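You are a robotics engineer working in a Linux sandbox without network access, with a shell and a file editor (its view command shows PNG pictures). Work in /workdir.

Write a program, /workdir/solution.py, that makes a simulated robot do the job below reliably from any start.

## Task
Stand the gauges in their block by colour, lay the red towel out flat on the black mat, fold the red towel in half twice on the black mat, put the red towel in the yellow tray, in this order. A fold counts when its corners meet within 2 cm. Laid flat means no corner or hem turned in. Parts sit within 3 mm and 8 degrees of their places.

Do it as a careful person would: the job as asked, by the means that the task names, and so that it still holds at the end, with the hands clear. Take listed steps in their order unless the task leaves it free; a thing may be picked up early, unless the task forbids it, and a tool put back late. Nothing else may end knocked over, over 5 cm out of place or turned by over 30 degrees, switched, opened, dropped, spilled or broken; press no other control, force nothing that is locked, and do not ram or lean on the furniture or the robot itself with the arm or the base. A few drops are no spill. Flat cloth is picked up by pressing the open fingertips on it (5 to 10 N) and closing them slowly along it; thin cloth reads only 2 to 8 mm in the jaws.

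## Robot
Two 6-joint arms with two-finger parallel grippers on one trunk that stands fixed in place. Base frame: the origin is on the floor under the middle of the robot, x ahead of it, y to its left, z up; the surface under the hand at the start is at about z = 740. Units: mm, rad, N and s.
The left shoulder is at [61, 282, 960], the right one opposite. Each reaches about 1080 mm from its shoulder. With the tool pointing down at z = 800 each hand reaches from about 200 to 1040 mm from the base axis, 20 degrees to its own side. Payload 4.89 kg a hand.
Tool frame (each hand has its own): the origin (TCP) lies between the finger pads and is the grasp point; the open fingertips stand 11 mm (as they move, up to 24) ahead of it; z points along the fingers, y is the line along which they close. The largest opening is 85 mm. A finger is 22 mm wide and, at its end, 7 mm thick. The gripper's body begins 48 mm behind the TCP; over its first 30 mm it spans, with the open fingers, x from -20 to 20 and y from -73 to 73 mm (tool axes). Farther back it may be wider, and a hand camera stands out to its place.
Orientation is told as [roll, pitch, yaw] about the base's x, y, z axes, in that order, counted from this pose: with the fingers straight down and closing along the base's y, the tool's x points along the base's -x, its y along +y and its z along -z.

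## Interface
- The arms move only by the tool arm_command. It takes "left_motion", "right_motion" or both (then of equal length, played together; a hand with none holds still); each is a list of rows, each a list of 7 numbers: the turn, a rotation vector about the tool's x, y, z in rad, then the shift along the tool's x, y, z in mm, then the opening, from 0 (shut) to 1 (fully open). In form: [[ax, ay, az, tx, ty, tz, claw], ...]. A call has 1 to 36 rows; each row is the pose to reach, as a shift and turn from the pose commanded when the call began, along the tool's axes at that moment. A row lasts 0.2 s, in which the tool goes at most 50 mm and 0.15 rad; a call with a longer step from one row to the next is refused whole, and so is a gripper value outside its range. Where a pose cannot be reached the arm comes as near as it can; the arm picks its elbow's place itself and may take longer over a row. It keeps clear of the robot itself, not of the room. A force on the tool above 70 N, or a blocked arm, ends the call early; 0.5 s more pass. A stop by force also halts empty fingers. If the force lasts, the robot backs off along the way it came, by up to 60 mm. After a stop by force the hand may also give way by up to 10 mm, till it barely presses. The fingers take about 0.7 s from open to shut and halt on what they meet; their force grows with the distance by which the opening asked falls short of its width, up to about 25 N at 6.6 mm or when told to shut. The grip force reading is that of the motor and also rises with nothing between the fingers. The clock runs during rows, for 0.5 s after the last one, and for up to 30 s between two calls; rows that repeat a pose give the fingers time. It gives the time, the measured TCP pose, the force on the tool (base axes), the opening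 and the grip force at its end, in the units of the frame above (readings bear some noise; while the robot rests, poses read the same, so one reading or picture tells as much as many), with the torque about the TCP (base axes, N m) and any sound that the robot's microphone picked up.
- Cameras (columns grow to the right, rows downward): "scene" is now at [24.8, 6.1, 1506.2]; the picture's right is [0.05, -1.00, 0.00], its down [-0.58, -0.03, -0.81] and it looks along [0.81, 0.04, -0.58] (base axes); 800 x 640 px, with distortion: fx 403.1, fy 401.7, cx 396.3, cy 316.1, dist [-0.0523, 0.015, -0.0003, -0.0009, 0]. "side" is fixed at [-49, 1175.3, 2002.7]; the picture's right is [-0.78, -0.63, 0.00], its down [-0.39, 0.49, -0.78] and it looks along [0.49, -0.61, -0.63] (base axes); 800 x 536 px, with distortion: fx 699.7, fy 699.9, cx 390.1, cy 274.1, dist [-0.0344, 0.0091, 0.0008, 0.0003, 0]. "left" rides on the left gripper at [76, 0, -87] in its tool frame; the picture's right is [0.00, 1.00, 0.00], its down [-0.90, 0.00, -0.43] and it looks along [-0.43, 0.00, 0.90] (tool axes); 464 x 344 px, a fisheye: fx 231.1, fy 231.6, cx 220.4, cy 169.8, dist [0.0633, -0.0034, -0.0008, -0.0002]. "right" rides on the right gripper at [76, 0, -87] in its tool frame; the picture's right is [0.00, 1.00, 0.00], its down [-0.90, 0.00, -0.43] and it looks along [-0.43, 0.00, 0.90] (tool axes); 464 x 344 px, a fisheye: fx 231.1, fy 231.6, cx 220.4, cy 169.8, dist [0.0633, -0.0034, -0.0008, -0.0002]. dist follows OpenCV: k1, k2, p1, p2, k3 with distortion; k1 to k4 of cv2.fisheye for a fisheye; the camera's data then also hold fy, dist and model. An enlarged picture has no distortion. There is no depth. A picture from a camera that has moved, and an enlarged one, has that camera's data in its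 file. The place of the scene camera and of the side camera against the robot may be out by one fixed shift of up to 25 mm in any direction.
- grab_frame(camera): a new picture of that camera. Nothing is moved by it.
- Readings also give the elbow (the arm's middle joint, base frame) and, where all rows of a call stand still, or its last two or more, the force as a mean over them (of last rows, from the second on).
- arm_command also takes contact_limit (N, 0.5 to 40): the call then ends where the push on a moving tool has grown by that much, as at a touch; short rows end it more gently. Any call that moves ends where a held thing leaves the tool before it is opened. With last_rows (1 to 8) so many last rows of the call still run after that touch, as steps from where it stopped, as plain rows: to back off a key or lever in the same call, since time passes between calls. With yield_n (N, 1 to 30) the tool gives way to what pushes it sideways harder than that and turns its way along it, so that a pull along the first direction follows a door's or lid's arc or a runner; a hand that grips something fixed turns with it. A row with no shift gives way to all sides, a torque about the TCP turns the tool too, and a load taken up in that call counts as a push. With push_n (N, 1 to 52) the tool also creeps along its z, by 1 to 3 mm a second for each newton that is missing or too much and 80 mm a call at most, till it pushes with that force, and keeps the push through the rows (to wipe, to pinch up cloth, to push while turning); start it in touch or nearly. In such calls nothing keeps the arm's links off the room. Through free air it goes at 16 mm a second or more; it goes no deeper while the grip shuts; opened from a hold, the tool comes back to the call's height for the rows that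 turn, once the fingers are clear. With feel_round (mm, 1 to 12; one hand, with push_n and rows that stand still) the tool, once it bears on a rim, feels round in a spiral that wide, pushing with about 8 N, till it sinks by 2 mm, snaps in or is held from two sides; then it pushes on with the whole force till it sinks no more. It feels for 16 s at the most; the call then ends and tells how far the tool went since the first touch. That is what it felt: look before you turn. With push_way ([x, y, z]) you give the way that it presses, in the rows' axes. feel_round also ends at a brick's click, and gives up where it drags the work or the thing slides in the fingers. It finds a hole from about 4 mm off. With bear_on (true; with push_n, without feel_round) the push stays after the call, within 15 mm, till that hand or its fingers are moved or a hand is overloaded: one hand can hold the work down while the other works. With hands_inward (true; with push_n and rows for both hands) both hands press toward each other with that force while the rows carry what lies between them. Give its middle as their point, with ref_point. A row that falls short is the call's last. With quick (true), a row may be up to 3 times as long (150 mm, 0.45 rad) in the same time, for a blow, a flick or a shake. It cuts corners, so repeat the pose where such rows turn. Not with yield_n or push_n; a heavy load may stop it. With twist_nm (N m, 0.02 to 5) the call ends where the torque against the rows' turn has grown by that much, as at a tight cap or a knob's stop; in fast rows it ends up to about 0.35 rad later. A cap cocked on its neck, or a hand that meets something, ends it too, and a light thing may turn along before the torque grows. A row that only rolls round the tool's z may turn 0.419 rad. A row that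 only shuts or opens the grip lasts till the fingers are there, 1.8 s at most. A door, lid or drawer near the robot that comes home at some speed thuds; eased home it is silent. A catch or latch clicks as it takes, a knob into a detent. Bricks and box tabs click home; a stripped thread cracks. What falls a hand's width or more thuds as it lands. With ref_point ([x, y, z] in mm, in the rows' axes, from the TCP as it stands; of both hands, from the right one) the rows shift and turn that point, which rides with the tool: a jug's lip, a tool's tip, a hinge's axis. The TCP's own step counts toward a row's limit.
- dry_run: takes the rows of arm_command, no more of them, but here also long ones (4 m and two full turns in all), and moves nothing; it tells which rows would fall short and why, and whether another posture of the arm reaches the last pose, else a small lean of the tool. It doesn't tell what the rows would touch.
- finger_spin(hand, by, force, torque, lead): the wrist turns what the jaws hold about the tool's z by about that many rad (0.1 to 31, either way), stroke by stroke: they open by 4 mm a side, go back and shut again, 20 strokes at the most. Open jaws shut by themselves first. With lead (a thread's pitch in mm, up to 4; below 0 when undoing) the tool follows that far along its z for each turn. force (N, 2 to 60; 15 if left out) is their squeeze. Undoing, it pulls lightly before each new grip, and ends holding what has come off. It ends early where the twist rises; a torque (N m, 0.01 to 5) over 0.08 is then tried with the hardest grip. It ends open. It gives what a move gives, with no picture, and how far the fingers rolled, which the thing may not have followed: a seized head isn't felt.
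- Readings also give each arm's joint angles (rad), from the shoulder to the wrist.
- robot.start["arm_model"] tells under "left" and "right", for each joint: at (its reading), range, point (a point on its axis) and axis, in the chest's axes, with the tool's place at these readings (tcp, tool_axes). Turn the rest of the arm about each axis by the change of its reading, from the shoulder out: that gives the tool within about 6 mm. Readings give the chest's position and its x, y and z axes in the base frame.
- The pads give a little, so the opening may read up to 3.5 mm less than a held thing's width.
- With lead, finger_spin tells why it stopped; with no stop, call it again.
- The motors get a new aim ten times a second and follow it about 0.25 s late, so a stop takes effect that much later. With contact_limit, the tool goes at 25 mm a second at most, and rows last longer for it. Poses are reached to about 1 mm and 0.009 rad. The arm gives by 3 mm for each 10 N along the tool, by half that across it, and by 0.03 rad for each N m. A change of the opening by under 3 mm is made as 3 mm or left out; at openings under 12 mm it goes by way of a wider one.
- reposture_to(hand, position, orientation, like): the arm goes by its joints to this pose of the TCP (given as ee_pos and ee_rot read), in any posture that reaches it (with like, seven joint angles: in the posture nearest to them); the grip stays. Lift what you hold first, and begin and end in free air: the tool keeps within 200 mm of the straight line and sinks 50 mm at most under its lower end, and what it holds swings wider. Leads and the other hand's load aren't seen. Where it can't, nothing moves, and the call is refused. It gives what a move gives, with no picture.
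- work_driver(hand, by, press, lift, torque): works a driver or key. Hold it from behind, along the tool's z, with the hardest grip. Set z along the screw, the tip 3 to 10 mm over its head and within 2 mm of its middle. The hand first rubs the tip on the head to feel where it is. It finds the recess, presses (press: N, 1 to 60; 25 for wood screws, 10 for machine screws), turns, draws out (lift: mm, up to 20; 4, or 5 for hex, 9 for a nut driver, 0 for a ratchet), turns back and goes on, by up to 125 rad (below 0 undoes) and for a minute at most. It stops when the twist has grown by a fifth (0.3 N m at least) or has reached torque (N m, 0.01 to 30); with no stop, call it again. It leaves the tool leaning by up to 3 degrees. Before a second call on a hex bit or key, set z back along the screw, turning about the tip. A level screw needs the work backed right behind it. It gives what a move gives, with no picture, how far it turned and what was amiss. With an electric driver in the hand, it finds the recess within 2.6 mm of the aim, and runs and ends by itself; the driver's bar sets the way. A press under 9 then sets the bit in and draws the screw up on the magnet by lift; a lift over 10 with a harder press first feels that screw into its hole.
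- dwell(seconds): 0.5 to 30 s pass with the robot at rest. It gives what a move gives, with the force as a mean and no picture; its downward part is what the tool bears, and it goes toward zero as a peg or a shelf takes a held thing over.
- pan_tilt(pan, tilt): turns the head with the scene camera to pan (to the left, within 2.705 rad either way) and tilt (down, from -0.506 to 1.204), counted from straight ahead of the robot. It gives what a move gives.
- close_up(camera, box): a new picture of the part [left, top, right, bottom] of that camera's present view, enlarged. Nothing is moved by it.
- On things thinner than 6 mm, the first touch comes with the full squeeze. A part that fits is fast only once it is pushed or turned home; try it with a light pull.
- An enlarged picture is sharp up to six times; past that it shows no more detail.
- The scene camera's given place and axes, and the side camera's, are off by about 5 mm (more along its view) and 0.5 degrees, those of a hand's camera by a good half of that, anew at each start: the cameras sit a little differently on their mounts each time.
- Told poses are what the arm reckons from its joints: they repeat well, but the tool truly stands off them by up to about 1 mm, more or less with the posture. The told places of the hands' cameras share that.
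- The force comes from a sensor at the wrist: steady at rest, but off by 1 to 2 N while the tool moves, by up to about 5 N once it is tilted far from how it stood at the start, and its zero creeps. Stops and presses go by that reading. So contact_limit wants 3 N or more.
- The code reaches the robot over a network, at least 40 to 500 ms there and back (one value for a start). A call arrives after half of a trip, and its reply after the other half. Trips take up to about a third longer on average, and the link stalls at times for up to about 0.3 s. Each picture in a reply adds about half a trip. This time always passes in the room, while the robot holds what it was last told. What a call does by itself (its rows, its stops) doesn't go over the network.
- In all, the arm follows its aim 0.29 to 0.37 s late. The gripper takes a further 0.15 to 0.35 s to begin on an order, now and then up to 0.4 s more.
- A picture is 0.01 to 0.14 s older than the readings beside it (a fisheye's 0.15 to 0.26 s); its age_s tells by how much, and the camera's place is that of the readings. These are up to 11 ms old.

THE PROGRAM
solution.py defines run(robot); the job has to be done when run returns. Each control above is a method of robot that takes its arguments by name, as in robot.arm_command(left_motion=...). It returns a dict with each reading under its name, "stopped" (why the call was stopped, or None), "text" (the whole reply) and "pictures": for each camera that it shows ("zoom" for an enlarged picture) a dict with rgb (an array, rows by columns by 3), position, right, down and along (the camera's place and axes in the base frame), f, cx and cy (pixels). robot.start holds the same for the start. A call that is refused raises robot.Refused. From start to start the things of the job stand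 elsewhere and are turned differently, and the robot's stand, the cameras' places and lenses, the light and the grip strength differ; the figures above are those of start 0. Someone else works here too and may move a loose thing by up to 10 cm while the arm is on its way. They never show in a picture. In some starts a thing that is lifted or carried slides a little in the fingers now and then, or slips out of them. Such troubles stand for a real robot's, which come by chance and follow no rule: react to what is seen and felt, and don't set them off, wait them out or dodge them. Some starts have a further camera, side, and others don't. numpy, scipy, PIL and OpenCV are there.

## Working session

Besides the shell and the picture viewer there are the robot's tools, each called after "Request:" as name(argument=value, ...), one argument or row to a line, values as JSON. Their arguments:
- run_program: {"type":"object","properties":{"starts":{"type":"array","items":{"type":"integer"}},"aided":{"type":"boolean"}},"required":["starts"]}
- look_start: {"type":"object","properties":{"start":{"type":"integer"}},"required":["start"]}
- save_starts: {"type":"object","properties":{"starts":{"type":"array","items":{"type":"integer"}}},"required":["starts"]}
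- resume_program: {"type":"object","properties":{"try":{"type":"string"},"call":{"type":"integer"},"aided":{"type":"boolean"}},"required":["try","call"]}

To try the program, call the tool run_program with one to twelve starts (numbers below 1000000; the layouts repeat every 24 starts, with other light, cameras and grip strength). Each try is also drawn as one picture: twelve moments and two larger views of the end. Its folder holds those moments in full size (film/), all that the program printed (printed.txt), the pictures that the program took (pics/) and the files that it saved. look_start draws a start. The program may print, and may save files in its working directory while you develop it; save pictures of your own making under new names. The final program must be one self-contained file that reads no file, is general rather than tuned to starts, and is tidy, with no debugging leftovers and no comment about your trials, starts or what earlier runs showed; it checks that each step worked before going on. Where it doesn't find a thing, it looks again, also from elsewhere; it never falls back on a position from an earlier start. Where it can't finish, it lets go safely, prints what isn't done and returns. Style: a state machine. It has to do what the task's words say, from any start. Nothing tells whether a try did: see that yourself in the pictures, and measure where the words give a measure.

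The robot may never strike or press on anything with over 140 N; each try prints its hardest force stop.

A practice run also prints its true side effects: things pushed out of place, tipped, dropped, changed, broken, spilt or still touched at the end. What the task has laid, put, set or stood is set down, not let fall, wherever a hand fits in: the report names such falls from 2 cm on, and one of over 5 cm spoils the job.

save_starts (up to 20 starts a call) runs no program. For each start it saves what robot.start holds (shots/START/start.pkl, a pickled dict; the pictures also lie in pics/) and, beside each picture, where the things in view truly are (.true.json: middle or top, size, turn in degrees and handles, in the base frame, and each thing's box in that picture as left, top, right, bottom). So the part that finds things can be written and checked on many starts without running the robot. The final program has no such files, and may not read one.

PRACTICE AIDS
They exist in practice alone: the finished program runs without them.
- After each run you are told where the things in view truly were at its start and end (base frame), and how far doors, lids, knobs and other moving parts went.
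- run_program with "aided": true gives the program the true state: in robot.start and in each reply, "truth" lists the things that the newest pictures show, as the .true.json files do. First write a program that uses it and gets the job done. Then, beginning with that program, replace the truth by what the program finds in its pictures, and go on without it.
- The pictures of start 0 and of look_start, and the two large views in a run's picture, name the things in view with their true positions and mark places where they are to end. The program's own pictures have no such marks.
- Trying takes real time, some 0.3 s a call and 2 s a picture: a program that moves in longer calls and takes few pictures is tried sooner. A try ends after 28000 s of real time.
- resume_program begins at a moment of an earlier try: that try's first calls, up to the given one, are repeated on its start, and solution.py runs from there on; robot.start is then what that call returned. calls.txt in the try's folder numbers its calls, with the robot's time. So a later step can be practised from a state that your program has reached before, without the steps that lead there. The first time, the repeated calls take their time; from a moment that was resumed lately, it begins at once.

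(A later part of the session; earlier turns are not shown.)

```bash
cd /workdir && cat src/55_towel_work.py
```

```text
# ---------------------------------------------------------------- working with the towel

SPLIT = False
TRAIL = 92.0
RIGHT_REACH = 1072.0
HALF_BELOW_GRIP = 138.0
OVERHANG = 28.0
FOLD_YAW = -0.42
FOLD_AXES = turn(UP, FOLD_YAW)
PACKET_GRIPS = ((24, 56.0), (30, 62.0))
# The way of the fingertips that lays down a towel hanging double, as (onwards, height above the mat):
# the hems slide from their first touch on, so that none turns under.
FOLD_COURSE = ((0, 175), (0, 175), (0, 151), (40, 138), (78, 119), (116, 88), (152, 50), (178, 26), (200, 18))
# The way of the end that is turned over in the second fold, as (share of the way, height, turn).
FLIP_COURSE = ((0.0, 12, 0.15), (0.05, 40, 0.7), (0.15, 68, 1.15), (0.3, 98, 1.45), (0.5, 115, 1.8), (0.7, 95, 2.25),
               (0.85, 62, 2.7), (0.95, 34, 3.0), (1.0, 18, np.pi))


class TowelWork(ClothHands):
    """Spreads the towel on the mat, folds it twice and lays it in the tray."""

    def __init__(self, rig):
        super().__init__(rig)
        self.mat = self.tray = None
        self.misses = self.pulls = 0
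        self.touched = np.zeros(4, int)

    # -- looking

    def look_around(self):
        self.park(*HANDS)
        return self.rig.look("scene")

    def find_mat(self):
        """Find the mat from the head, measure it with the left hand, and correct the head's place by it."""
        rough = find_mat(self.look_around(), (680, -350), (1020, 400))
        if rough is None:
            raise Retry("the black mat is not in sight")
        self.mat = find_mat(self.overhead("left", rough, 250), rough[:2] - 60, rough[:2] + 60)
        if self.mat is None:
            raise Retry("the black mat is not in clear view")
        self.rig.seat["scene"][:3] += self.rig.views["scene"].axes.T @ (self.mat - rough)
        self.edge = find_table_edge(self.overhead("left", self.mat - AHEAD * (MAT_HALF + 40), 140), self.mat)
        log('mat', rough, self.mat, truth(None, 'black mat'), 'edge', self.edge)

    def find_tray(self):
        """Find the tray from the head; the hands have to be parked."""
        self.obstacles["tray"] = self.tray = Tray(self.rig.look("scene"), (650, -850), (1400, self.mat[1]))

    def find_towel(self):
        """The towel's outline, wherever it lies on the table."""
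        rough = Outline(self.look_around(), "towel", (520, -850), (1300, 750), TABLE + 8)
        low, high = rough.points.min(0), rough.points.max(0)
        hand = "left" if rough.middle[1] > self.mat[1] - 220 else "right"
        return self.watch(hand, (low + high) / 2, max(150.0, (high - low)[0] / 2 + 35, (high - low)[1] / 2))

    def watch_mat(self, centre, half=205):
        self.park("right")
        return self.watch("left", centre, half)

    # -- opening the towel

    def caught(self, success):
        self.misses = 0 if success else self.misses + 1
        if not success:
            raise Retry("the fingers did not catch the towel")

    def trail(self, corners):
        """Hang the towel from a corner and draw it over the table; returns its outline, and its tail."""
        grips = [corner for corner in corners if self.corner_grip("right", corner, self.misses)]
        if not grips:
            raise Retry("the towel is out of reach")
        self.park("left")
        corner = grips[self.misses // 2 % len(grips)]
        self.caught(self.pinch({"right": self.corner_grip("right", corner, self.misses)}, 10.0))
        y = min(self.mat[1], 30.0)
        self.move_tips({"right": [vec(self.tips("right")[:2], 950)]}, 40)
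        self.yaw["right"] = np.pi / 2 + self.twist["right"]
        self.move_tips({"right": [vec(720, self.tips("right")[1], 1190), vec(730, y + 110, 1190)]}, 40, 3)
        self.move_tips({"right": [vec(740, y + 20, 1055), vec(750, y - 130, 895), vec(760, y - 310, 770)]}, 25, 2)
        outline = self.watch("left", vec(770, y - 50), 195)
        tail = int(norm(outline.points - self.tips("right")).argmax())
        log('tail', norm(outline.at(tail) - self.tips('right')))
        return outline, tail

    def take_corner(self, outline):
        """Get one of the towel's own corners into the right hand: only then does it trail at full length."""
        corners = sorted(outline.corners(), key=lambda c: c.flaw)
        for last in (False, False, True):
            outline, tail = self.trail(corners)
            if last or norm(outline.at(tail) - self.tips("right")) > 1.18 * TOWEL_SIDE:
                return outline, tail
            self.release("right")
            corners = sorted(outline.corners(), key=lambda c: norm(c.place - outline.at(tail)) + 8 * c.flaw)

    def next_corner(self, outline, trailing=None):
        """The corner that is most likely next to the held one, and how doubtful that is."""
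        held = self.tips("right")

        def doubt(corner):
            reach = held - corner.place
            astray = 0 if trailing is None else 10 * max(0.0, 0.6 + unit(reach) @ trailing)
            return (corner.flaw + abs(norm(reach[:2]) - TOWEL_SIDE + 25) / 25
                    + norm(corner.sides - unit(reach)).min() / 0.4 + astray)
        corner = min(outline.corners(), key=doubt)
        log('next corner', corner.place, corner.flaw, doubt(corner), norm(held - corner.place))
        return corner, doubt(corner)

    def swing_out(self, outline, tail):
        """Lift a hem near the tail too, and lay the towel so that a corner next to the held one trails."""
        held, options = self.tips("right"), []
        for sense in (1, -1):
            index = tail + sense * np.arange(45, 160, 5)
            outward = outline.normals[index % len(outline.points)]
            facing = np.sum(outward * unit(outline.at(index) - held), axis=1)
            good = int(np.cumprod(facing > 0.45).sum())
            k = max(good - 8, 0)
            options.append((min(good, 15) - sense * 2, outline.at(index[k]), -outward[k]))
        _, point, inward = max(options, key=lambda option: option[0])
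        log('hem options', [(o[0], o[1].round()) for o in options])
        yaw = -0.5 + wrap(heading(inward) + 0.5, np.pi)
        self.caught(self.pinch({"left": (point + inward * 18, yaw, 50.0)}))
        span, y = norm(self.tips("left") - self.tips("right")) - 8, self.mat[1] - 10
        self.move_tips({hand: [vec(self.tips(hand)[:2], 880)] for hand in HANDS})
        self.sweep(span, y, [(650, 1060), (650, 1060), (650, 1020), (760, 920), (890, 810), (940, 772)])
        self.release("left")
        return self.watch("left", vec(790, y + 10), 195)

    def sweep(self, span, y, course, step=25.0):
        """Carry the held edge, span wide, along a course of (x, z)."""
        self.move_tips({hand: [vec(x, y + SIDE[hand] * span / 2, z) for x, z in course] for hand in HANDS},
                       step, 2)

    def open_up(self, outline):
        """From any heap to two neighbouring corners in the hands."""
        outline, tail = self.take_corner(outline)
        (corner, doubt), trailing = self.next_corner(outline), None
        if doubt > 2.0 or not self.corner_grip("left", corner, 0):
            outline, trailing = self.swing_out(outline, tail), -AHEAD
        for size in range(len(CORNER_GRIPS)):
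            grip = self.corner_grip("left", self.next_corner(outline, trailing)[0], size)
            if grip and self.pinch({"left": grip}):
                return
            self.release("left")
            outline = self.watch("left", outline.middle, 195)
        raise Retry("the fingers did not catch a second corner")

    def best_hem(self, outline):
        """Two clean corners within reach with a straight hem between them, and the side on which the towel lies."""
        corners, hems = outline.corners(), []
        for a, b in itertools.permutations(corners, 2):
            length, along = norm(b.place - a.place), unit(b.place - a.place)
            run = (b.index - a.index) % len(outline.points)
            if not 0.8 * TOWEL_SIDE < length < 1.07 * TOWEL_SIDE or run > 1.2 * length:
                continue
            inward = np.cross(UP, along)
            flaw = ((a.flaw + b.flaw) / 2 + abs(length - TOWEL_SIDE + 8) / 30
                    + outline.line(a.index + 10, a.index + run - 10)[2] / 10
                    + (norm(a.sides[0] - along) + norm(b.sides[1] + along)) / 0.7)
            ends = [copy.copy(a), copy.copy(b)]
            ends[0].inward, ends[1].inward = unit(inward + along), unit(inward - along)
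            for body, pair in ((1, ends), (-1, ends[::-1])):
                crossed = along[1] * body + 1
                if outline.area < 0.6 * TOWEL_SIDE ** 2 and (body < 0 or crossed > 0.3):
                    continue
                if flaw < 4.1 and crossed < 1.25 and all(self.corner_grip(h, c, 0, body) for h, c in zip(HANDS, pair)):
                    hems.append((flaw + crossed / 3, pair, body))
        log('hems', [(round(p[0], 1), p[2], p[1][0].place[:2].round().tolist(), p[1][1].place[:2].round().tolist()) for p in hems])
        return min(hems, key=lambda hem: hem[0])[1:] if hems else None

    def take_hem(self, pair, body):
        self.park("left")
        grips = {hand: self.corner_grip(hand, corner, self.misses, body) for hand, corner in zip(HANDS, pair)}
        self.caught(all(grips.values()) and self.pinch(grips))

    def stretch(self, body, untwist):
        """Hang the towel from the held hem and draw that taut; returns the share of the towel that shows."""
        rig, top = self.rig, vec(780, self.mat[1], 1100)
        for hand in HANDS:
            self.yaw[hand] = heading(AHEAD * body - LEFT * SIDE[hand]) + self.twist[hand]
        self.yaw["right"] += untwist
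        self.sweep(215, top[1], [top[::2]], 35)
        rig.move({hand: [(rig.aim[hand][0] + LEFT * SIDE[hand] * 52, None, None)] for hand in HANDS},
                 step=3, contact_limit=3)
        area = hanging_area(rig.zoom("scene", box_around(top - UP * 170, vec(0, 220, 200))), top)
        log('stretched', self.tips("left")[1] - self.tips("right")[1] - 5, untwist, area, rig.force('left'), rig.force('right'), tnote())
        return area

    def lay_out(self, body):
        """Stretch the held hem, turning a twist out of it, and draw the towel onto the mat; returns the outline."""
        x, y = self.mat[:2]
        self.move_tips({hand: [vec(self.tips(hand)[:2], 880)] for hand in HANDS})
        areas = {}
        for untwist in (0.0, -np.pi / 2, np.pi / 2):
            areas[untwist] = self.stretch(body, untwist)
            if not 0.42 < max(areas.values()) < 0.8:
                break
        if max(areas.values()) > areas[untwist] + 0.02:
            self.stretch(body, max(areas, key=areas.get))
        span = self.tips("left")[1] - self.tips("right")[1] - 5
        first = x + (160 if body > 0 else -215)
        self.sweep(span, y, [(first - body * along, z) for along, z in (
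            (0, 1090), (0, 1090), (0, 1045), (45, 1024), (130, 950), (250, 828), (310, 774), (360, 760))])
        self.release(*HANDS)
        self.pulls, self.touched = 0, np.zeros(4, int)
        return self.watch_mat(vec(first - body * 215, y))

    # -- smoothing

    def is_flat(self, quad):
        log('quad', quad.corners[:, :2].round().tolist(), 'len', quad.lengths.round(), 'gap', norm(quad.gaps).round(), 'bulge', quad.bulge,
            'rough', (1000 * np.array([quad.outline.roughness(c) for c in quad.corners])).round(1))
        return (quad.outline.whole and quad.outline.area > 0.975 * TOWEL_SIDE ** 2
                and quad.lengths.min() > TOWEL_SIDE - 9 and quad.bulge < 9 and norm(quad.gaps).max() < 7.5)

    def is_placed(self, quad):
        return (abs(quad.yaw) < 0.3 and abs(quad.corners - self.mat)[:, :2].max() < MAT_HALF - 4
                and quad.centre[0] < self.mat[0] + 25)

    def can_smooth(self, quad):
        """Whether drawing the towel to and fro along the mat may be enough to flatten it."""
        missing = abs(quad.missing() @ turn(UP, quad.yaw))
        return (quad.outline.area > 0.84 * TOWEL_SIDE ** 2 and abs(quad.yaw) < 0.25
                and self.pulls < (6 if self.is_flat(quad) else 4) and abs(quad.centre - self.mat)[1] < 70
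                and missing[:, 0].max() < 60 and missing[:, 1].max() < np.interp(self.pulls, (0, 1, 3), (40, 25, 16)))

    def smooth(self, quad):
        """Press on two corners and draw the towel over the mat, which turns out what lies under it."""
        onwards = quad.centre[0] < self.mat[0] - 15
        goal = self.mat + AHEAD * (-8 if self.is_flat(quad) else 14 if onwards else -40)
        length = np.clip(abs(goal - quad.centre)[0], 30, 100)
        shift = vec(length if onwards else -length, np.clip((goal - quad.centre)[1], -length / 4, length / 4), 0)
        swing = turn(UP, -np.clip(quad.yaw, -length / 900, length / 900))
        ends = quad.corners[[0, 3] if onwards else [1, 2]] - quad.gaps[[0, 3] if onwards else [1, 2]]
        spread = unit(ends[0] - ends[1]) * np.clip((TOWEL_SIDE - norm(ends[0] - ends[1])) / 2, 1, 10)
        starts = ends + unit(quad.centre - ends) * 27
        stops = quad.centre + shift + (starts - quad.centre) @ swing.T + [spread, -spread]
        log('smooth', shift, spread, quad.missing()[:, :2].round().tolist())
        self.pulls += 1
        self.rub(dict(zip(HANDS, zip(starts, stops))))
        return self.watch_mat(quad.centre + shift)

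    def is_open(self, quad):
        """Whether nothing but the tips of the corners can be amiss."""
        return quad.outline.area > 0.965 * TOWEL_SIDE ** 2 and quad.lengths.min() > TOWEL_SIDE - 10

    def blunt_corners(self, quad):
        """The corners of an open towel whose tips may stand up or be turned in, and have not been seen to."""
        gaps = norm(quad.gaps)
        return [k for k in range(4) if self.is_open(quad) and 30 > gaps[k] > (6.0, 7.5, 99.0)[self.touched[k]]
                and quad.corners[k, 0] > self.edge + 15]

    def turn_out(self, quad):
        """Brush blunt corners outwards and press them flat."""
        strokes = {}
        for k in self.blunt_corners(quad):
            corner, inward = quad.corners[k], unit(quad.centre - quad.corners[k])
            if HANDS[k // 2] not in strokes:
                strokes[HANDS[k // 2]] = (corner + inward * 70, corner + inward * 13)
                self.touched[k] += 1
        log('turn out', True, list(strokes), norm(quad.gaps).round())
        self.park(*(hand for hand in HANDS if hand not in strokes))
        self.rub(strokes, brush=True)
        return self.watch_mat(quad.centre)

    # -- folding

    def fold_once(self, quad):
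        """Lift the middles of the side hems, so that the halves hang together, and lay them on the mat.

        They are laid askew, with the right corners over the table's edge. The right hand keeps its hold.
        """
        sides = dict(zip(HANDS, (quad.side(1), quad.side(3))))
        across = unit(sides["left"][0] - sides["right"][0])
        self.caught(self.pinch({hand: (middle - across * SIDE[hand] * 22, heading(-across * SIDE[hand]), 56.0)
                                for hand, (middle, _) in sides.items()}, 3.0))
        span = norm(self.tips("left") - self.tips("right")) - 1
        self.move_tips({hand: [vec(self.tips(hand)[:2], 925)] for hand in HANDS}, 25)
        self.yaw = {hand: FOLD_YAW - SIDE[hand] * np.pi / 2 for hand in HANDS}
        corner = vec(self.edge - OVERHANG, np.clip(self.mat[1] - 150, -200, -50), MAT_TOP)
        first = corner + FOLD_AXES @ (HALF_BELOW_GRIP - FOLD_COURSE[-1][0], TOWEL_SIDE / 2, 0)
        self.move_tips({hand: [first + FOLD_AXES @ (along, SIDE[hand] * span / 2, up) for along, up in FOLD_COURSE]
                        for hand in HANDS}, 25, 2)
        log('halves', terr(1), tnote())
        self.release("left")
        return self.watch("left", corner + FOLD_AXES @ (60, 205, 0), 205)

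    def hem_corners(self, outline):
        """Where the hems of the towel that is folded once meet its left and its right side."""
        origin = self.tips("right") * [1, 1, 0]
        points, normals = (outline.points - origin) @ FOLD_AXES, outline.normals @ FOLD_AXES
        hem = (normals[:, 0] < -0.9) & (outline.points[:, 0] > self.edge + 4) & (points[:, 0] < -80)
        band = abs(points[:, 0] + HALF_BELOW_GRIP - 52) < 14
        line = np.polyfit(points[hem, 1], points[hem, 0], 1)
        ends = [np.median(points[band & (normals[:, 1] * SIDE[hand] > 0.7), 1]) for hand in HANDS]
        return np.array([origin + FOLD_AXES @ (np.polyval(line, end), end, MAT_TOP) for end in ends])

    def is_folded_once(self, outline):
        corners = self.hem_corners(outline)
        lengths = ((self.tips("right") - corners) @ FOLD_AXES)[:, 0]
        log('once', terr(1), corners[:, :2], lengths, norm(corners[0] - corners[1]), round(outline.area / TOWEL_SIDE ** 2, 3), tnote())
        return abs(lengths - HALF_BELOW_GRIP - 4).max() < 11 and abs(norm(corners[0] - corners[1]) - TOWEL_SIDE) < 14

    def clamp_corners(self, y):
        """Close the left hand's fingers, from above and below, on the corners that hang over the table's edge."""
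        rig, opening = self.rig, 70.0
        x = self.edge - 60
        rig.move({"left": [(vec(x, y + 200, 960), None, None), (vec(x, y + 120, 900), LEVEL_TOOL, opening),
                           (vec(x, y, 790), None, None), (vec(x, y, MAT_TOP), None, None)]}, step=40, settle=2)
        goal = vec(self.edge - 4 - tip_ahead(0), y, MAT_TOP)
        rig.go("left", goal, LEVEL_TOOL, step=8, settle=2)
        if norm(rig.measured("left")[0] - goal) > 3:
            raise Retry("a hand did not get to the towel")
        rig.move({"left": [(None, None, opening * share) for share in vec(np.linspace(1, 0, 7)[1:], 0, 0, 0)]})
        log('clamped', rig.measured('left')[0], rig.width('left'), rig.force('left'), tnote())
        return rig.width("left") > 1.7

    def clamp_pose(self, spot, angle):
        """The pose that holds the clamped corners at a spot, turned over by an angle and tipped clear of the table."""
        turned = turn(FOLD_AXES[:, 0], -angle) @ LEVEL_TOOL
        for pitch in np.arange(0, 1.2, 0.03):
            axes = turn(unit(np.cross(UP, turned[:, 2])), pitch) @ turned
            place = spot - axes[:, 2] * tip_ahead(0)
            points = hand_points(RUB_OPENING) @ axes.T + place
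            if np.all((points[:, 2] > MAT_TOP + 5) | (points[:, 0] < self.edge - 3)):
                break
        return place, axes, None

    def fold_again(self, outline):
        """Turn the right end, held by its corners and its crease, over onto the left end."""
        rig, corners, across = self.rig, self.hem_corners(outline), FOLD_AXES[:, 1]
        self.caught(self.clamp_corners(corners[1, 1] + 6))
        held = np.array([rig.measured("left")[0] + AHEAD * tip_ahead(0), self.tips("right")])
        held[:, 2] = MAT_TOP
        ways = 2 * ((corners.mean(0) - held) @ across)[:, None] * across
        for part in (FLIP_COURSE,) if not SPLIT else (FLIP_COURSE[:3], FLIP_COURSE[3:5], FLIP_COURSE[5:7], FLIP_COURSE[7:]):
          paths = {hand: [] for hand in HANDS}
          for share, up, angle in part:
            near, far = held + ways * share + UP * up
            paths["left"].append(self.clamp_pose(near, angle))
            paths["right"].append((*fingertips_at("right", far + UP * 8, FOLD_YAW + np.pi / 2 - angle), None))
          self.carry(rig.rows(paths, 20, 2))
          log('laid', terr(2), rig.width('left'), rig.measured('left')[0] - paths['left'][-1][0], rig.measured('right')[0] - paths['right'][-1][0], tnote())
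          if SPLIT: rig.zoom('scene', box_around(corners.mean(0) + AHEAD * 70 + UP * 50, vec(130, 200, 60)))
        self.release("right", opening=30.0)
        log('far released', terr(2), tnote())
        rig.squeeze("left", RUB_OPENING)
        log('unclamped', terr(2), tnote())
        place, axes = rig.aim["left"]
        rig.move({"left": [(place - axes[:, 2] * 40, None, None)]}, step=5)
        log('withdrawn', terr(2), tnote())
        return self.watch_mat(corners[0] + FOLD_AXES @ (82, -82, 0), 130)

    def is_folded_twice(self, quad):
        log('twice', terr(2), quad.corners[:, :2].round().tolist(), 'len', quad.lengths.round(), 'gap', norm(quad.gaps).round(), 'bulge', quad.bulge, round(quad.outline.area / TOWEL_SIDE ** 2, 3), tnote())
        return (0.235 < quad.outline.area / TOWEL_SIDE ** 2 < 0.295 and quad.bulge < 18
                and abs(quad.lengths - TOWEL_SIDE / 2 - 4).max() < 16)

    # -- the tray

    def watch_tray(self):
        """Measure the tray with the left hand's camera, which stays clear of the right arm's way."""
        near = self.tray.centre
        sight = near - vec(860, self.mat[1] + 140, 1080)
        place, axes = viewpoint(near, norm(sight), heading(sight), np.arctan2(norm(sight[:2]), -sight[2]))
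        if norm(self.rig.aim["left"][0] - place) > 30:
            self.rig.travel("left", place, axes, FULL_OPEN, settle=2)
        view = self.rig.zoom("left", box_around(near, vec(230, 230, 0)))
        self.obstacles["tray"] = self.tray = Tray(view, near[:2] - 290, near[:2] + 290)

    def take_packet(self, quad):
        """Pinch the packet's closed corner across the diagonal, which catches all layers and shifts none."""
        out = unit(quad.corners[3] - quad.corners[1])
        inset, opening = PACKET_GRIPS[self.misses % len(PACKET_GRIPS)]
        corner = quad.corners[3] - quad.gaps[3] / 2
        held = self.pinch({"right": (vec((corner - out * inset)[:2], MAT_TOP), heading(out), opening)}, 9.0)
        log('regrip', self.rig.width('right'), terr(2), tnote())
        return held

    def course_to_tray(self):
        """Fingertip spots and yaws that draw the packet along its diagonal until it lies in the tray."""
        tray, out = self.tray, way(self.yaw["right"])
        first, last = self.tips("right") - out * TRAIL, tray.centre - tray.inward * 8
        diagonal = heading(tray.inward) - np.pi / 4
        final = way(diagonal + np.clip(wrap(heading(last - first) - diagonal), -0.08, 0.03))
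        nearer = -way(heading(tray.inward) - np.clip(2 * (heading(tray.inward) - bearing_of("right", last)), 0, 0.7))
        while norm((last + final * TRAIL)[:2] - (60, -420)) > RIGHT_REACH:
            last = last + nearer
        bow, t = norm((last - first)[:2]) * 0.3, np.linspace(0, 1, 201)[:, None]
        curve = ((1 - t) ** 3 * first + 3 * (1 - t) ** 2 * t * (first + out * bow)
                 + 3 * (1 - t) * t ** 2 * (last - final * bow * 1.5) + t ** 3 * last) * [1, 1, 0]
        course = []
        for middle, ahead in zip(curve[10::10], unit(np.gradient(curve, axis=0))[10::10]):
            spot, yaw = middle + ahead * TRAIL, heading(ahead)
            spot -= way(bearing_of("right", spot)) * max(0.0, norm(spot[:2] - (60, -420)) - RIGHT_REACH)
            spot[2] = MAT_TOP + min(np.interp(tray.spread(spot) - TRAY_HALF, (20, 75), (56, 20)),
                                    np.interp(norm(middle - curve[-1]), (0, 50, 140, 220), (20, 28, 44, 56)))
            for _ in range(15):
                place, axes = fingertips_at("right", spot, yaw)
                if tray.distance(hand_points(0.0) @ axes.T + place).min() > 9:
                    break
                spot = spot + UP * 2
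            course.append((spot, yaw))
        return course

    def draw(self, course):
        self.carry(self.rig.rows({"right": [(*fingertips_at("right", *point), None) for point in course]}, 15, 2))
        self.yaw["right"] = course[-1][1]

    def stow(self, quad):
        """Take the packet by its closed corner and draw it over the rim into the tray."""
        self.watch_tray()
        self.caught(self.take_packet(quad))
        before, course = self.tray, self.course_to_tray()
        outside = max(1, sum(before.spread(spot) > TRAY_HALF for spot, _ in course))
        self.draw(course[:outside])
        log('at rim', terr(2), tnote())
        self.watch_tray()
        self.draw(self.course_to_tray() if norm(self.tray.centre - before.centre) > 15 else course[outside:])
        log('in tray', terr(2), self.tips('right'), norm(split(self.rig.measured('right')[1])[1]), self.rig.force('right'), tnote())
        self.release("right", opening=30.0)
        self.park("left")
        return self.watch("right", self.tray.centre, 165)

    def is_stowed(self, outline):
        quad = Quad(outline)
        log('stowed', terr(2), self.tray.spread(outline.points).max(), 'len', quad.lengths.round(), 'gap', norm(quad.gaps).round(), 'bulge', quad.bulge, round(outline.area / TOWEL_SIDE ** 2, 3))
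        return self.tray.spread(outline.points).max() < TRAY_HALF + 12
```

```bash
cd /workdir && cat src/50_towel_work.py
```

```text
# ---------------------------------------------------------------- handling cloth

CORNER_GRIPS = ((30, 48.0), (36, 58.0), (26, 42.0))
CORNER_ASIDE = 16.0
PRESS = 7.0
RUB_OPENING = 14.0
# Tool axes with the fingers pointing ahead and closing from above and below.
LEVEL_TOOL = np.array([LEFT, UP, AHEAD]).T


def bearing_of(hand, spot):
    return heading(spot[:2] - (60, 420 * SIDE[hand]))


def fingertips_at(hand, spot, yaw, opening=0.0, level=False):
    """The most upright pose that reaches a spot with the fingertips; level keeps both tips equally high."""
    outwards = way(bearing_of(hand, spot))
    towards = way(yaw) * np.sign(way(yaw) @ outwards) if level else outwards
    for lean in np.arange(0, 0.85 if level else 1.3, 0.04):
        axes = turn(np.cross(towards, UP), lean) @ tool(yaw)
        place = spot - axes[:, 2] * tip_ahead(opening) + UP * 11 * abs(axes[2, 0])
        if spare_reach(hand, place, axes) > 10:
            return place, axes
    raise Retry("a part of the towel is out of reach")


class ClothHands:
    """Both hands as tools for cloth: they look, pinch, carry, rub and let go."""

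    def __init__(self, rig):
        self.rig = rig
        self.yaw = dict.fromkeys(HANDS, 0.0)
        self.twist = dict.fromkeys(HANDS, 0.0)
        self.obstacles = {}
        self.edge = None

    def has_room(self, place, axes, opening):
        points = hand_points(opening) @ axes.T + place
        on_table = points[points[:, 2] < points[:, 2].min() + 3, 0].min() > self.edge - 4
        return on_table and all(thing.distance(points).min() > 4 for thing in self.obstacles.values())

    def park(self, *hands):
        paths = {}
        for hand in hands:
            here, place = self.rig.aim[hand][0], vec(490, SIDE[hand] * 590, 1020)
            if norm(here - place) > 10:
                paths[hand] = [(vec(here[:2], max(here[2], 900)), None, None), (place, tool(), None)]
        if paths:
            self.rig.move(paths)

    def overhead(self, hand, centre, half):
        """A picture of a patch of the table, from as straight above as the hand's reach allows."""
        for slant, aside in ((s, a) for s in np.arange(0.25, 1.0, 0.1) for a in (0, 50, 100, 150)):
            place, axes = viewpoint(centre + LEFT * SIDE[hand] * aside, 2.05 * half, 0.0, slant)
            if spare_reach(hand, place, axes) > 8:
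                break
        self.rig.travel(hand, place, axes, FULL_OPEN, settle=2)
        return self.rig.zoom(hand, box_around(centre, vec(half, half + 20, 0)))

    def watch(self, hand, centre, half):
        """The towel's outline; if the picture cuts it off, another is taken from farther away."""
        for half in (half, half + 50):
            centre = vec(centre[:2], MAT_TOP)
            view = self.overhead(hand, centre, half)
            outline = Outline(view, "towel", centre[:2] - half - 50, centre[:2] + half + 50)
            log('outline', hand, round(outline.area / TOWEL_SIDE ** 2, 3), outline.whole, tnote())
            if outline.whole or any(self.holds(other) for other in HANDS):
                break
            centre = (outline.points.min(0) + outline.points.max(0)) / 2
        return outline

    def holds(self, hand):
        return self.rig.opening[hand] == 0 and self.rig.width(hand) > 0.5

    def tips(self, hand):
        place, axes = self.rig.measured(hand)
        return place + axes[:, 2] * tip_ahead(0) - UP * 11 * abs(axes[2, 0])

    def hover(self, poses, height=5.0):
        """Bring each hand from above to just over its (place, axes, opening)."""
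        if not all(self.has_room(*pose) for pose in poses.values()):
            raise Retry("there is no room for a hand at the towel")
        aim = self.rig.aim
        self.rig.move({hand: [(vec(aim[hand][0][:2], max(aim[hand][0][2], 870)), None, None),
                              (vec(place[:2], 870), axes, opening), HOLD, (place + UP * height, axes, None)]
                       for hand, (place, axes, opening) in poses.items()}, settle=2)
        for hand, (place, _, _) in poses.items():
            if norm((self.rig.measured(hand)[0] - place)[:2]) > 6:
                raise Retry("a hand did not get to the towel")

    def press(self, paths, force=PRESS, step=4.0, stay=False):
        """Follow paths while bearing on the cloth; with stay the push lasts after the move."""
        rig = self.rig
        poses = rig.rows(paths, step)
        reply = rig.play(poses, push_n=force, bear_on=stay)
        for hand, track in poses.items():
            rig.aim[hand] = (rig.measured(hand)[0], track[-1][1])
        return reply

    def gather(self, hands):
        """Press the open fingertips on the cloth, close them and lift a little; tells whether all hold."""
        rig = self.rig
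        shares = vec(np.ones(7), np.linspace(1, 0, 9)[1:], np.zeros(3))
        openings = {hand: rig.opening[hand] for hand in hands}
        for _ in range(3):
            reply = self.press({hand: [(None, None, opening * share) for share in shares]
                                for hand, opening in openings.items()})
            if not reply["stopped"]:
                break
            openings = {hand: rig.width(hand) for hand in hands}
            rig.opening.update(openings)
        rig.move({hand: [(rig.aim[hand][0] + UP * 15, None, 0.0)] for hand in hands}, step=10, settle=1)
        log('pinched', [(h, self.tips(h).round(), rig.width(h)) for h in hands], tnote())
        return all(self.holds(hand) for hand in hands)

    def pinch(self, grips, height=5.0):
        """Pinch with each hand at its (spot, yaw, opening)."""
        self.hover({hand: (*fingertips_at(hand, spot, yaw, opening, True), opening)
                    for hand, (spot, yaw, opening) in grips.items()}, height)
        self.yaw.update({hand: yaw for hand, (_, yaw, _) in grips.items()})
        return self.gather(list(grips))

    def corner_grip(self, hand, corner, size, body=1):
        """A grip that closes along one hem of a corner; body is +1 if the towel is to lie beyond the hands."""
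        inset, opening = CORNER_GRIPS[size % len(CORNER_GRIPS)]
        for twist in np.array([-1, 1, 3]) * SIDE[hand] * body * np.pi / 4:
            yaw, bend = heading(corner.inward) + twist, wrap(twist, np.pi)
            spot = (corner.place + way(heading(corner.inward) - bend) * inset
                    + way(heading(corner.inward) + bend) * CORNER_ASIDE)
            try:
                place, axes = fingertips_at(hand, spot, yaw, opening, True)
            except Retry:
                continue
            if norm(split(axes)[1]) < 0.6 and self.has_room(place, axes, opening):
                self.twist[hand] = twist
                return spot, yaw, opening
        return None

    def carry(self, poses):
        """Play rows with cloth in the fingers, and go on after a stop that left the grip as it was."""
        rig = self.rig
        for _ in range(4):
            stopped = rig.play(poses)["stopped"]
            if not all(self.holds(hand) for hand in poses):
                raise Retry("the towel has slipped from the fingers")
            if not stopped:
                return
            log('carry stopped', stopped)
            if max(norm(rig.force(hand)) for hand in poses) > 20:
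                break
            done = np.argmin(sum(norm(np.array([pose[0] for pose in track]) - rig.aim[hand][0])
                                 for hand, track in poses.items()))
            poses = rig.rows({hand: track[done:] for hand, track in poses.items()}, 48.0)
        raise Retry("something is in the way of the hands")

    def move_tips(self, routes, step=30.0, settle=0):
        """Carry the cloth through spots, each hand at the yaw that is set for it."""
        self.carry(self.rig.rows({hand: [(*fingertips_at(hand, spot, self.yaw[hand]), None) for spot in spots]
                                  for hand, spots in routes.items()}, step, settle))

    def release(self, *hands, opening=FULL_OPEN):
        """Open the fingers, give the cloth time to settle, and lift the hands straight up."""
        rig = self.rig
        rig.move({hand: [(None, None, opening)] for hand in hands}, settle=6)
        rig.move({hand: [(rig.aim[hand][0] + UP * up, None, None) for up in (10, 20, 30, 70)] for hand in hands},
                 step=20)

    def rub(self, strokes, brush=False):
        """Draw the fingertips, a little apart, from one spot to another, bearing on the cloth.

        With brush they pass just over the cloth instead, one behind the other, and press on it only at the end.
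        """
        rig, poses = self.rig, {}
        for hand, (start, end) in strokes.items():
            far = max((start, end), key=lambda spot: norm(spot[:2] - (60, 420 * SIDE[hand])))
            yaw = wrap(heading(end - start) + np.pi / 2, np.pi) if brush else bearing_of(hand, far)
            place, axes = fingertips_at(hand, far, yaw, RUB_OPENING, True)
            poses[hand] = (place + start - far, axes, RUB_OPENING)
        self.hover(poses, 3.5)
        ends = {hand: [(rig.aim[hand][0] + end - start, None, None)] for hand, (start, end) in strokes.items()}
        if brush:
            rig.move(ends, step=6, settle=1)
        self.press({hand: [HOLD] * 6 + ends[hand] * (not brush) + [HOLD] * 2 for hand in strokes}, 5.0, 6.0)
        rig.move({hand: [(rig.aim[hand][0] + UP * up, None, None) for up in (15, 80)] for hand in strokes}, step=30)
```

```bash
cd /workdir && cat src/10_base.py
```

```text
import copy
import itertools

import numpy as np
import cv2
from scipy import ndimage, optimize
from scipy.spatial.transform import Rotation

TABLE = 740.0
HANDS = ("left", "right")
SIDE = {"left": 1.0, "right": -1.0}
UP = np.array([0.0, 0.0, 1.0])
TOOL_DOWN = np.diag([-1.0, 1.0, -1.0])
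FULL_OPEN = 85.0
CAMERA = np.array([76.0, 0.0, -87.0])
CAMERA_AXES = np.array([[0.0, -0.902, -0.4317], [1.0, 0.0, 0.0], [0.0, -0.4317, 0.902]])
HOLD = (None, None, None)

# Hue, its spread, and the saturations between which a pixel begins to count.
HUES = {"red": (1, 8, 0.2, 0.55), "orange": (23, 4.5, 0.35, 0.68), "yellow": (48, 6, 0.25, 0.6),
        "green": (135, 20, 0.15, 0.45), "blue": (222, 14, 0.25, 0.52), "wood": (32.5, 5, 0.25, 0.42),
        "stand": (215, 35, 0.03, 0.08), "towel": (1, 12, 0.08, 0.42)}


class Failed(Exception):
    """A step that could not be brought to its end."""


class Retry(Exception):
    """Something was not as expected: look again and choose anew."""


# ---------------------------------------------------------------- geometry

def vec(*parts):
    return np.hstack(parts).astype(float)


def unit(v):
    v = np.asarray(v, float)
    return v / (np.linalg.norm(v, axis=-1, keepdims=True) + 1e-12)


def norm(v):
    return np.linalg.norm(v, axis=-1)


def wrap(angle, period=2 * np.pi):
    return (angle + period / 2) % period - period / 2


def heading(v):
    return float(np.arctan2(v[1], v[0]))


def way(angle):
    return np.array([np.cos(angle), np.sin(angle), 0.0])


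def turn(axis, angle):
    return Rotation.from_rotvec(np.asarray(axis, float) * angle).as_matrix()


def turn_between(a, b):
    return Rotation.from_matrix(a.T @ b).as_rotvec()


def tool(yaw=0.0, lean=0.0):
    """Tool axes: turned by yaw, the fingers leaning by lean towards the heading yaw."""
    return turn(UP, yaw) @ turn([0, 1, 0], -lean) @ TOOL_DOWN


def split(axes):
    """Tool axes as a yaw and a swing (a rotation vector) away from straight down."""
    pivot = np.cross(-UP, axes[:, 2])
    swing = unit(pivot) * np.arctan2(norm(pivot), -axes[2, 2])
    return heading(-(turn(swing, -1) @ axes)[:, 0]), swing


def tip_ahead(width):
    """How far the fingertips stand ahead of the TCP at this opening."""
    sine = -0.096 + width / 114.3
    return 11.0 + 57.15 * (np.sqrt(1 - sine ** 2) - 0.766)


def arm_posture(hand, place, axes):
    """How far the arm's joints wind the tool round, the reach to spare (mm), and the wrist joints' places."""
    base = vec(60, 420 * SIDE[hand], 960)
    wrist = place - 242 * axes[:, 2]
    out = (wrist - base)[:2]
    bearing = heading(out) + np.arcsin(np.clip(134 * SIDE[hand] / norm(out), -1, 1))
    across = way(bearing + np.pi / 2)
    link = unit(np.cross(axes[:, 2], across))
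    joint = wrist - 100 * link
    stretch = np.hypot((joint - base) @ way(bearing), joint[2] - base[2])
    roll = np.arctan2(link @ axes[:, 1], -link @ axes[:, 0])
    spare = min(816 - stretch, stretch - 200, (3.03 - abs(roll)) * 300, (0.92 - abs(axes[:, 2] @ across)) * 500)
    return bearing - roll, spare, np.array([wrist, joint, joint + across * SIDE[hand] * 127])


def spare_reach(hand, place, axes):
    return arm_posture(hand, place, axes)[1]


def within_reach(hand, place, axes):
    """The place, drawn towards the shoulder as far as the arm's length demands."""
    inwards = unit(vec((60, 420 * SIDE[hand]) - place[:2], 0))
    for _ in range(40):
        if spare_reach(hand, place, axes) > 3 or spare_reach(hand, place + inwards, axes) <= spare_reach(hand, place, axes):
            break
        place = place + inwards * 4
    return place


def hand_points(width):
    """Points on the skin of the gripper and its camera, in the tool frame."""
    tip, inner, points = tip_ahead(width), width / 2, []
    for back in (0, 5, 10, 15, 20, 26, 32, 38, 46, 54, 62):
        outer = np.interp(back, (0, 18, 38, 66), (inner + 7.5, inner + 9, inner + 16, 70))
        half = np.interp(back, (20, 38, 54), (11, 14, 20))
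        for y in np.linspace(inner, outer, 2 + int((outer - inner) / 14)):
            points += [(x, y * s, tip - back) for x in np.linspace(-half, half, 5) for s in (1, -1)]
    points += [(x, y, z) for x in (-20, 0, 20) for y in np.linspace(-73, 73, 13) for z in (-48, -63, -78)]
    points += [way(a) * 43 + UP * z for a in np.arange(16) * np.pi / 8 for z in range(-80, -200, -20)]
    points += [CAMERA + (x, y, z) for x in (-36, -18, 0, 20) for y in (-20, 0, 20) for z in (-24, -8, 10)]
    return np.array(points, float)


# ---------------------------------------------------------------- cameras

class Picture:
    """A picture with its camera model."""

    def __init__(self, data):
        self.rgb = np.ascontiguousarray(data["rgb"])
        self.place = np.array(data["position"], float)
        axes = np.array([data["right"], data["down"], data["along"]], float).T
        u, _, vt = np.linalg.svd(axes)
        self.axes = u @ vt
        self.focal = np.array([data["f"], data.get("fy", data["f"])], float)
        self.centre = np.array([data["cx"], data["cy"]], float)
        self.model = data.get("model") if data.get("dist") is not None else None
        self.dist = np.array(data["dist"], float) if self.model else None
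        self.size = np.array(self.rgb.shape[1::-1])
        self.told = (self.place, self.axes)
        self.white = np.full(3, 140.0)
        self.fingers = np.zeros(self.rgb.shape[:2], np.float32)
        self.maps = {}

    def mount(self, offset):
        """Correct the told pose by a shift and a turn in the camera's own axes."""
        place, axes = self.told
        self.place = place + axes @ offset[:3]
        self.axes = axes @ Rotation.from_rotvec(offset[3:]).as_matrix()
        return self

    def mark_fingers(self, place, axes, width):
        """Note which pixels of a hand camera's picture show that hand's own fingers."""
        points = hand_points(width)
        for side in (1, -1):
            finger = points[(points[:, 1] * side > 0) & (points[:, 2] > -47)] * [1.1, 1.02, 1] + UP
            for part in (finger[finger[:, 2] > -12], finger[finger[:, 2] < 0]):
                part = part @ axes.T + place
                part = part[unit(part - self.place) @ self.axes[:, 2] > 0.1]
                if len(part):
                    cv2.fillConvexPoly(self.fingers, cv2.convexHull(self.pixel(part).astype(np.int32)), 1.0)

    def pixel(self, points):
        x, y, z = np.moveaxis((np.asarray(points, float) - self.place) @ self.axes, -1, 0)
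        if self.model == "fisheye":
            r = np.hypot(x, y) + 1e-9
            t = np.arctan2(r, z)
            scale = t * np.polyval(vec(self.dist[::-1], 1), t * t) / r
            u, v = x * scale, y * scale
        else:
            z = np.maximum(z, 1e-3)
            u, v = x / z, y / z
            if self.model:
                k1, k2, p1, p2, k3 = self.dist
                r2 = u * u + v * v
                s = 1 + r2 * (k1 + r2 * (k2 + r2 * k3))
                u, v = (u * s + 2 * p1 * u * v + p2 * (r2 + 2 * u * u),
                        v * s + p1 * (r2 + 2 * v * v) + 2 * p2 * u * v)
        return np.stack([u, v], -1) * self.focal + self.centre

    def ray(self, pixels):
        pixels = np.asarray(pixels, float)
        flat = (pixels.reshape(-1, 2) - self.centre) / self.focal
        if self.model == "fisheye":
            bent = norm(flat) + 1e-9
            t = bent.copy()
            for _ in range(12):
                t = bent / np.polyval(vec(self.dist[::-1], 1), t * t)
            rays = np.c_[flat * (np.sin(t) / bent)[:, None], np.cos(t)]
        else:
            if self.model:
                flat = cv2.undistortPoints(flat[:, None], np.eye(3), self.dist)[:, 0]
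            rays = unit(np.c_[flat, np.ones(len(flat))])
        return (rays @ self.axes.T).reshape(pixels.shape[:-1] + (3,))

    def on_level(self, pixels, z):
        rays = self.ray(pixels)
        return self.place + rays * ((z - self.place[2]) / np.minimum(rays[..., 2:], -1e-3))

    def shows(self, points, margin=0):
        at = self.pixel(points)
        return np.all((at >= margin) & (at <= self.size - 1 - margin), axis=-1)

    def read(self, image, points, outside=0.0):
        """The values of an image of this picture's size at points of the room."""
        at = self.pixel(points).astype(np.float32)
        flat = at.reshape(-1, 2)
        padded = np.pad(flat, ((0, -len(flat) % 256), (0, 0))).reshape(-1, 256, 2)
        values = cv2.remap(image, padded, None, cv2.INTER_LINEAR,
                           borderMode=cv2.BORDER_CONSTANT, borderValue=[outside] * 4)
        return values.reshape((-1,) + image.shape[2:])[:len(flat)].reshape(at.shape[:-1] + image.shape[2:])

    def likeness(self, name):
        """For each pixel, from 0 to 1, how well it fits a named colour."""
        if "hsv" not in self.maps:
            balanced = cv2.GaussianBlur((self.rgb / self.white).astype(np.float32), (0, 0), 0.8)
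            self.maps["hsv"] = cv2.split(cv2.cvtColor(balanced, cv2.COLOR_RGB2HSV))
        if name not in self.maps:
            hue, saturation, value = self.maps["hsv"]
            if name == "black":
                fit = ramp(np.log(value + 0.02), np.log(0.8), np.log(0.28)) * ramp(saturation, 0.5, 0.3)
                fit = fit * (1 - self.fingers)
            elif name == "mat":
                fit = ramp(value, 0.75, 0.6) * ramp(saturation, 0.4, 0.25)
            else:
                middle, spread, pale, full = HUES[name]
                fit = (ramp(abs(wrap(hue - middle, 360)), 1.7 * spread, spread)
                       * ramp(saturation, pale, full) * ramp(value, 0.1, 0.2))
                if name == "stand":
                    fit = fit * ramp(value, 0.65, 0.8) * ramp(saturation, 0.35, 0.25)
            self.maps[name] = fit.astype(np.float32)
        return self.maps[name]


def ramp(x, zero, one):
    return np.clip((x - zero) / (one - zero), 0, 1)


def level_grid(low, high, step, z):
    """Points on a level; rows run along x and columns along y."""
    x, y = np.meshgrid(np.arange(low[0], high[0], step), np.arange(low[1], high[1], step), indexing="ij")
    return np.stack([x, y, np.full_like(x, z, dtype=float)], -1)


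def find_edges(view, image, points, normals, reach):
    """How far along each normal the image falls off most steeply, and by how much."""
    steps = np.linspace(-reach, reach, 33)
    profiles = view.read(image, points[:, None] + normals[:, None] * steps[:, None], np.nan)
    fall = np.nan_to_num(-ndimage.gaussian_filter1d(profiles, 1.3, axis=1, order=1, mode="nearest"))
    best = np.clip((fall * (1 - 0.6 * (steps / reach) ** 2)).argmax(1), 1, 31)
    before, peak, after = (fall[np.arange(len(best)), best + k] for k in (-1, 0, 1))
    between = np.clip(0.5 * (after - before) / np.maximum(2 * peak - before - after, 1e-6), -1, 1)
    strength = np.clip(peak * max(3.3, 16.0 / reach), 0, 1)
    return steps[best] + between * reach / 16, strength


def solve_robustly(slopes, misses, weights, scale, damping):
    """Least squares in which misses far beyond scale count for little."""
    change, trust = np.zeros(slopes.shape[1]), weights
    for _ in range(5):
        change = np.linalg.solve(slopes.T @ (slopes * trust[:, None]) + np.diag(damping),
                                 slopes.T @ (trust * misses))
        trust = weights / (1 + ((misses - slopes @ change) / scale) ** 2) ** 2
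    return change, trust


# ---------------------------------------------------------------- the robot

class Rig:
    """The robot, moved by poses in the base frame."""

    def __init__(self, robot):
        self.robot = robot
        self.now = dict(robot.start)
        self.views = {name: Picture(data) for name, data in robot.start["pictures"].items()}
        self.seat = {name: np.zeros(6) for name in self.views}
        self.white = {name: np.full(3, 140.0) for name in self.views}
        self.aim = {h: self.measured(h) for h in HANDS}
        self.opening = {h: min(FULL_OPEN, self.width(h)) for h in HANDS}

    def call(self, control, **arguments):
        reply = getattr(self.robot, control)(**arguments)
        self.now.update({k: v for k, v in reply.items() if k != "pictures"})
        return reply

    def measured(self, hand):
        axes = Rotation.from_euler("xyz", self.now[hand + "_ee_rot"]).as_matrix() @ TOOL_DOWN
        return np.array(self.now[hand + "_ee_pos"], float), axes

    def width(self, hand):
        return float(self.now[hand + "_grip_width"])

    def force(self, hand):
        return np.array(self.now[hand + "_wrist_force"], float)

    def joints(self, hand):
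        return np.array(self.now[hand + "_joint angles"], float)

    def rows(self, paths, step, settle=0):
        """Cut paths of (place, axes, opening) into poses a row apart, in step for both hands."""
        last = {h: (*self.aim[h], self.opening[h]) for h in paths}
        poses = {h: [] for h in paths}
        for i in range(max(len(path) for path in paths.values())):
            goal, turns, count = {}, {}, 1
            for h, path in paths.items():
                given = path[min(i, len(path) - 1)]
                place, axes, opening = (old if new is None else new for old, new in zip(last[h], given))
                goal[h] = (place if given[0] is None else within_reach(h, place, axes), axes, opening)
                turns[h] = []
                for place, axes, _ in (last[h], goal[h]):
                    yaw, swing = split(axes)
                    winding = arm_posture(h, place, axes)[0]
                    turns[h].append(vec(winding + wrap(yaw - winding), swing))
                change = turns[h][1] - turns[h][0]
                count = max(count, norm(goal[h][0] - last[h][0]) / step,
                            (abs(change[0]) + norm(change[1:])) / 0.145)
            count = int(np.ceil(count - 1e-6))
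            for h in paths:
                (p0, _, w0), (p1, _, w1), (t0, t1) = last[h], goal[h], turns[h]
                for share in np.arange(1, count + 1) / count:
                    t = t0 + (t1 - t0) * share
                    poses[h].append((p0 + (p1 - p0) * share, turn(t[1:], 1) @ tool(t[0]),
                                     w0 + (w1 - w0) * share))
            last = goal
        return {h: p + p[-1:] * settle for h, p in poses.items()}

    def play(self, poses, **options):
        """Send poses as rows; stop at the first call that ends early."""
        total = len(next(iter(poses.values())))
        for first in range(0, total, 36):
            motions = {}
            for h, track in poses.items():
                place, axes = self.aim[h]
                motions[h + "_motion"] = [
                    vec(turn_between(axes, a), axes.T @ (p - place),
                        np.clip(w / FULL_OPEN, 0, 1)).tolist()
                    for p, a, w in track[first:first + 36]]
            reply = self.call("arm_command", **motions, **options)
            for h, track in poses.items():
                place, axes, self.opening[h] = track[first:first + 36][-1]
                got, got_axes = self.measured(h)
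                strayed = norm(got - place) > 2.5 or norm(turn_between(axes, got_axes)) > 0.02
                self.aim[h] = (got, got_axes) if strayed or reply["stopped"] else (place, axes)
            if reply["stopped"]:
                break
        return reply

    def move(self, paths, step=48.0, settle=0, **options):
        return self.play(self.rows(paths, step, settle), **options)

    def go(self, hand, place=None, axes=None, opening=None, **options):
        return self.move({hand: [(place, axes, opening)]}, **options)

    def trim(self, hand, place, axes):
        """Come to a pose as exactly as the readings tell."""
        self.go(hand, place, axes, step=15, settle=2)
        if norm(self.measured(hand)[0] - place) > 0.4:
            self.aim[hand] = self.measured(hand)
            self.go(hand, place, axes, step=15, settle=2)

    def travel(self, hand, place, axes, opening=None, height=890.0, settle=1):
        """Go to a pose by way of a safe height."""
        here = self.aim[hand][0]
        path = []
        if here[2] < height - 1:
            path += [(vec(here[:2], height), None, None)] * 2
        path.append((vec(place[:2], max(place[2], height)), axes, opening))
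        if place[2] < height - 1:
            path += [HOLD, HOLD, (place, axes, opening)]
        return self.move({hand: path}, settle=settle)

    def squeeze(self, hand, opening, rows=5):
        return self.move({hand: [(None, None, opening)]}, settle=rows)

    def develop(self, camera, data):
        view = Picture(data).mount(self.seat[camera])
        view.white = self.white[camera]
        if camera in HANDS:
            view.mark_fingers(*self.measured(camera), self.width(camera))
        return view

    def look(self, camera):
        self.views[camera] = self.develop(camera, self.call("grab_frame", camera=camera)["pictures"][camera])
        return self.views[camera]

    def zoom(self, camera, points, margin=4):
        """An enlarged picture of these points of the room."""
        lens = self.views[camera]
        if camera in HANDS:
            place, axes = self.measured(camera)
            lens.told = (place + axes @ CAMERA, axes @ CAMERA_AXES)
            lens.mount(self.seat[camera])
        at = lens.pixel(points)
        low = np.clip(at.min(0) - margin, 0, lens.size - 41)
        high = np.clip(at.max(0) + margin, low + 40, lens.size - 1)
        box = [int(b) for b in vec(low, high)]
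        return self.develop(camera, self.call("close_up", camera=camera, box=box)["pictures"]["zoom"])

    def balance(self, camera, view, low, high):
        """Take the bare table top in this picture as grey."""
        grid = level_grid(low, high, 6, TABLE).reshape(-1, 3)
        colours = view.read(view.rgb, grid[view.shows(grid)]).astype(float)
        colours = colours[colours.min(1) > 0.72 * colours.max(1)]
        if len(colours) > 50:
            bright = colours.sum(1)
            self.white[camera] = np.median(colours[bright > 0.75 * np.percentile(bright, 85)], axis=0)
        view.white, view.maps = self.white[camera], {}


def viewpoint(target, distance, yaw=0.0, slant=0.0):
    """The tool pose from which its camera sees the target, clear of the fingers, at this slant."""
    axes = tool(yaw, slant - 0.2)
    sight = turn(UP, yaw) @ vec(np.sin(slant), 0, -np.cos(slant))
    return target - sight * distance - axes @ CAMERA, axes


def box_around(centre, half):
    return np.array([centre + np.array([x, y, z]) * half for x in (-1, 1) for y in (-1, 1) for z in (-1, 1)])
```

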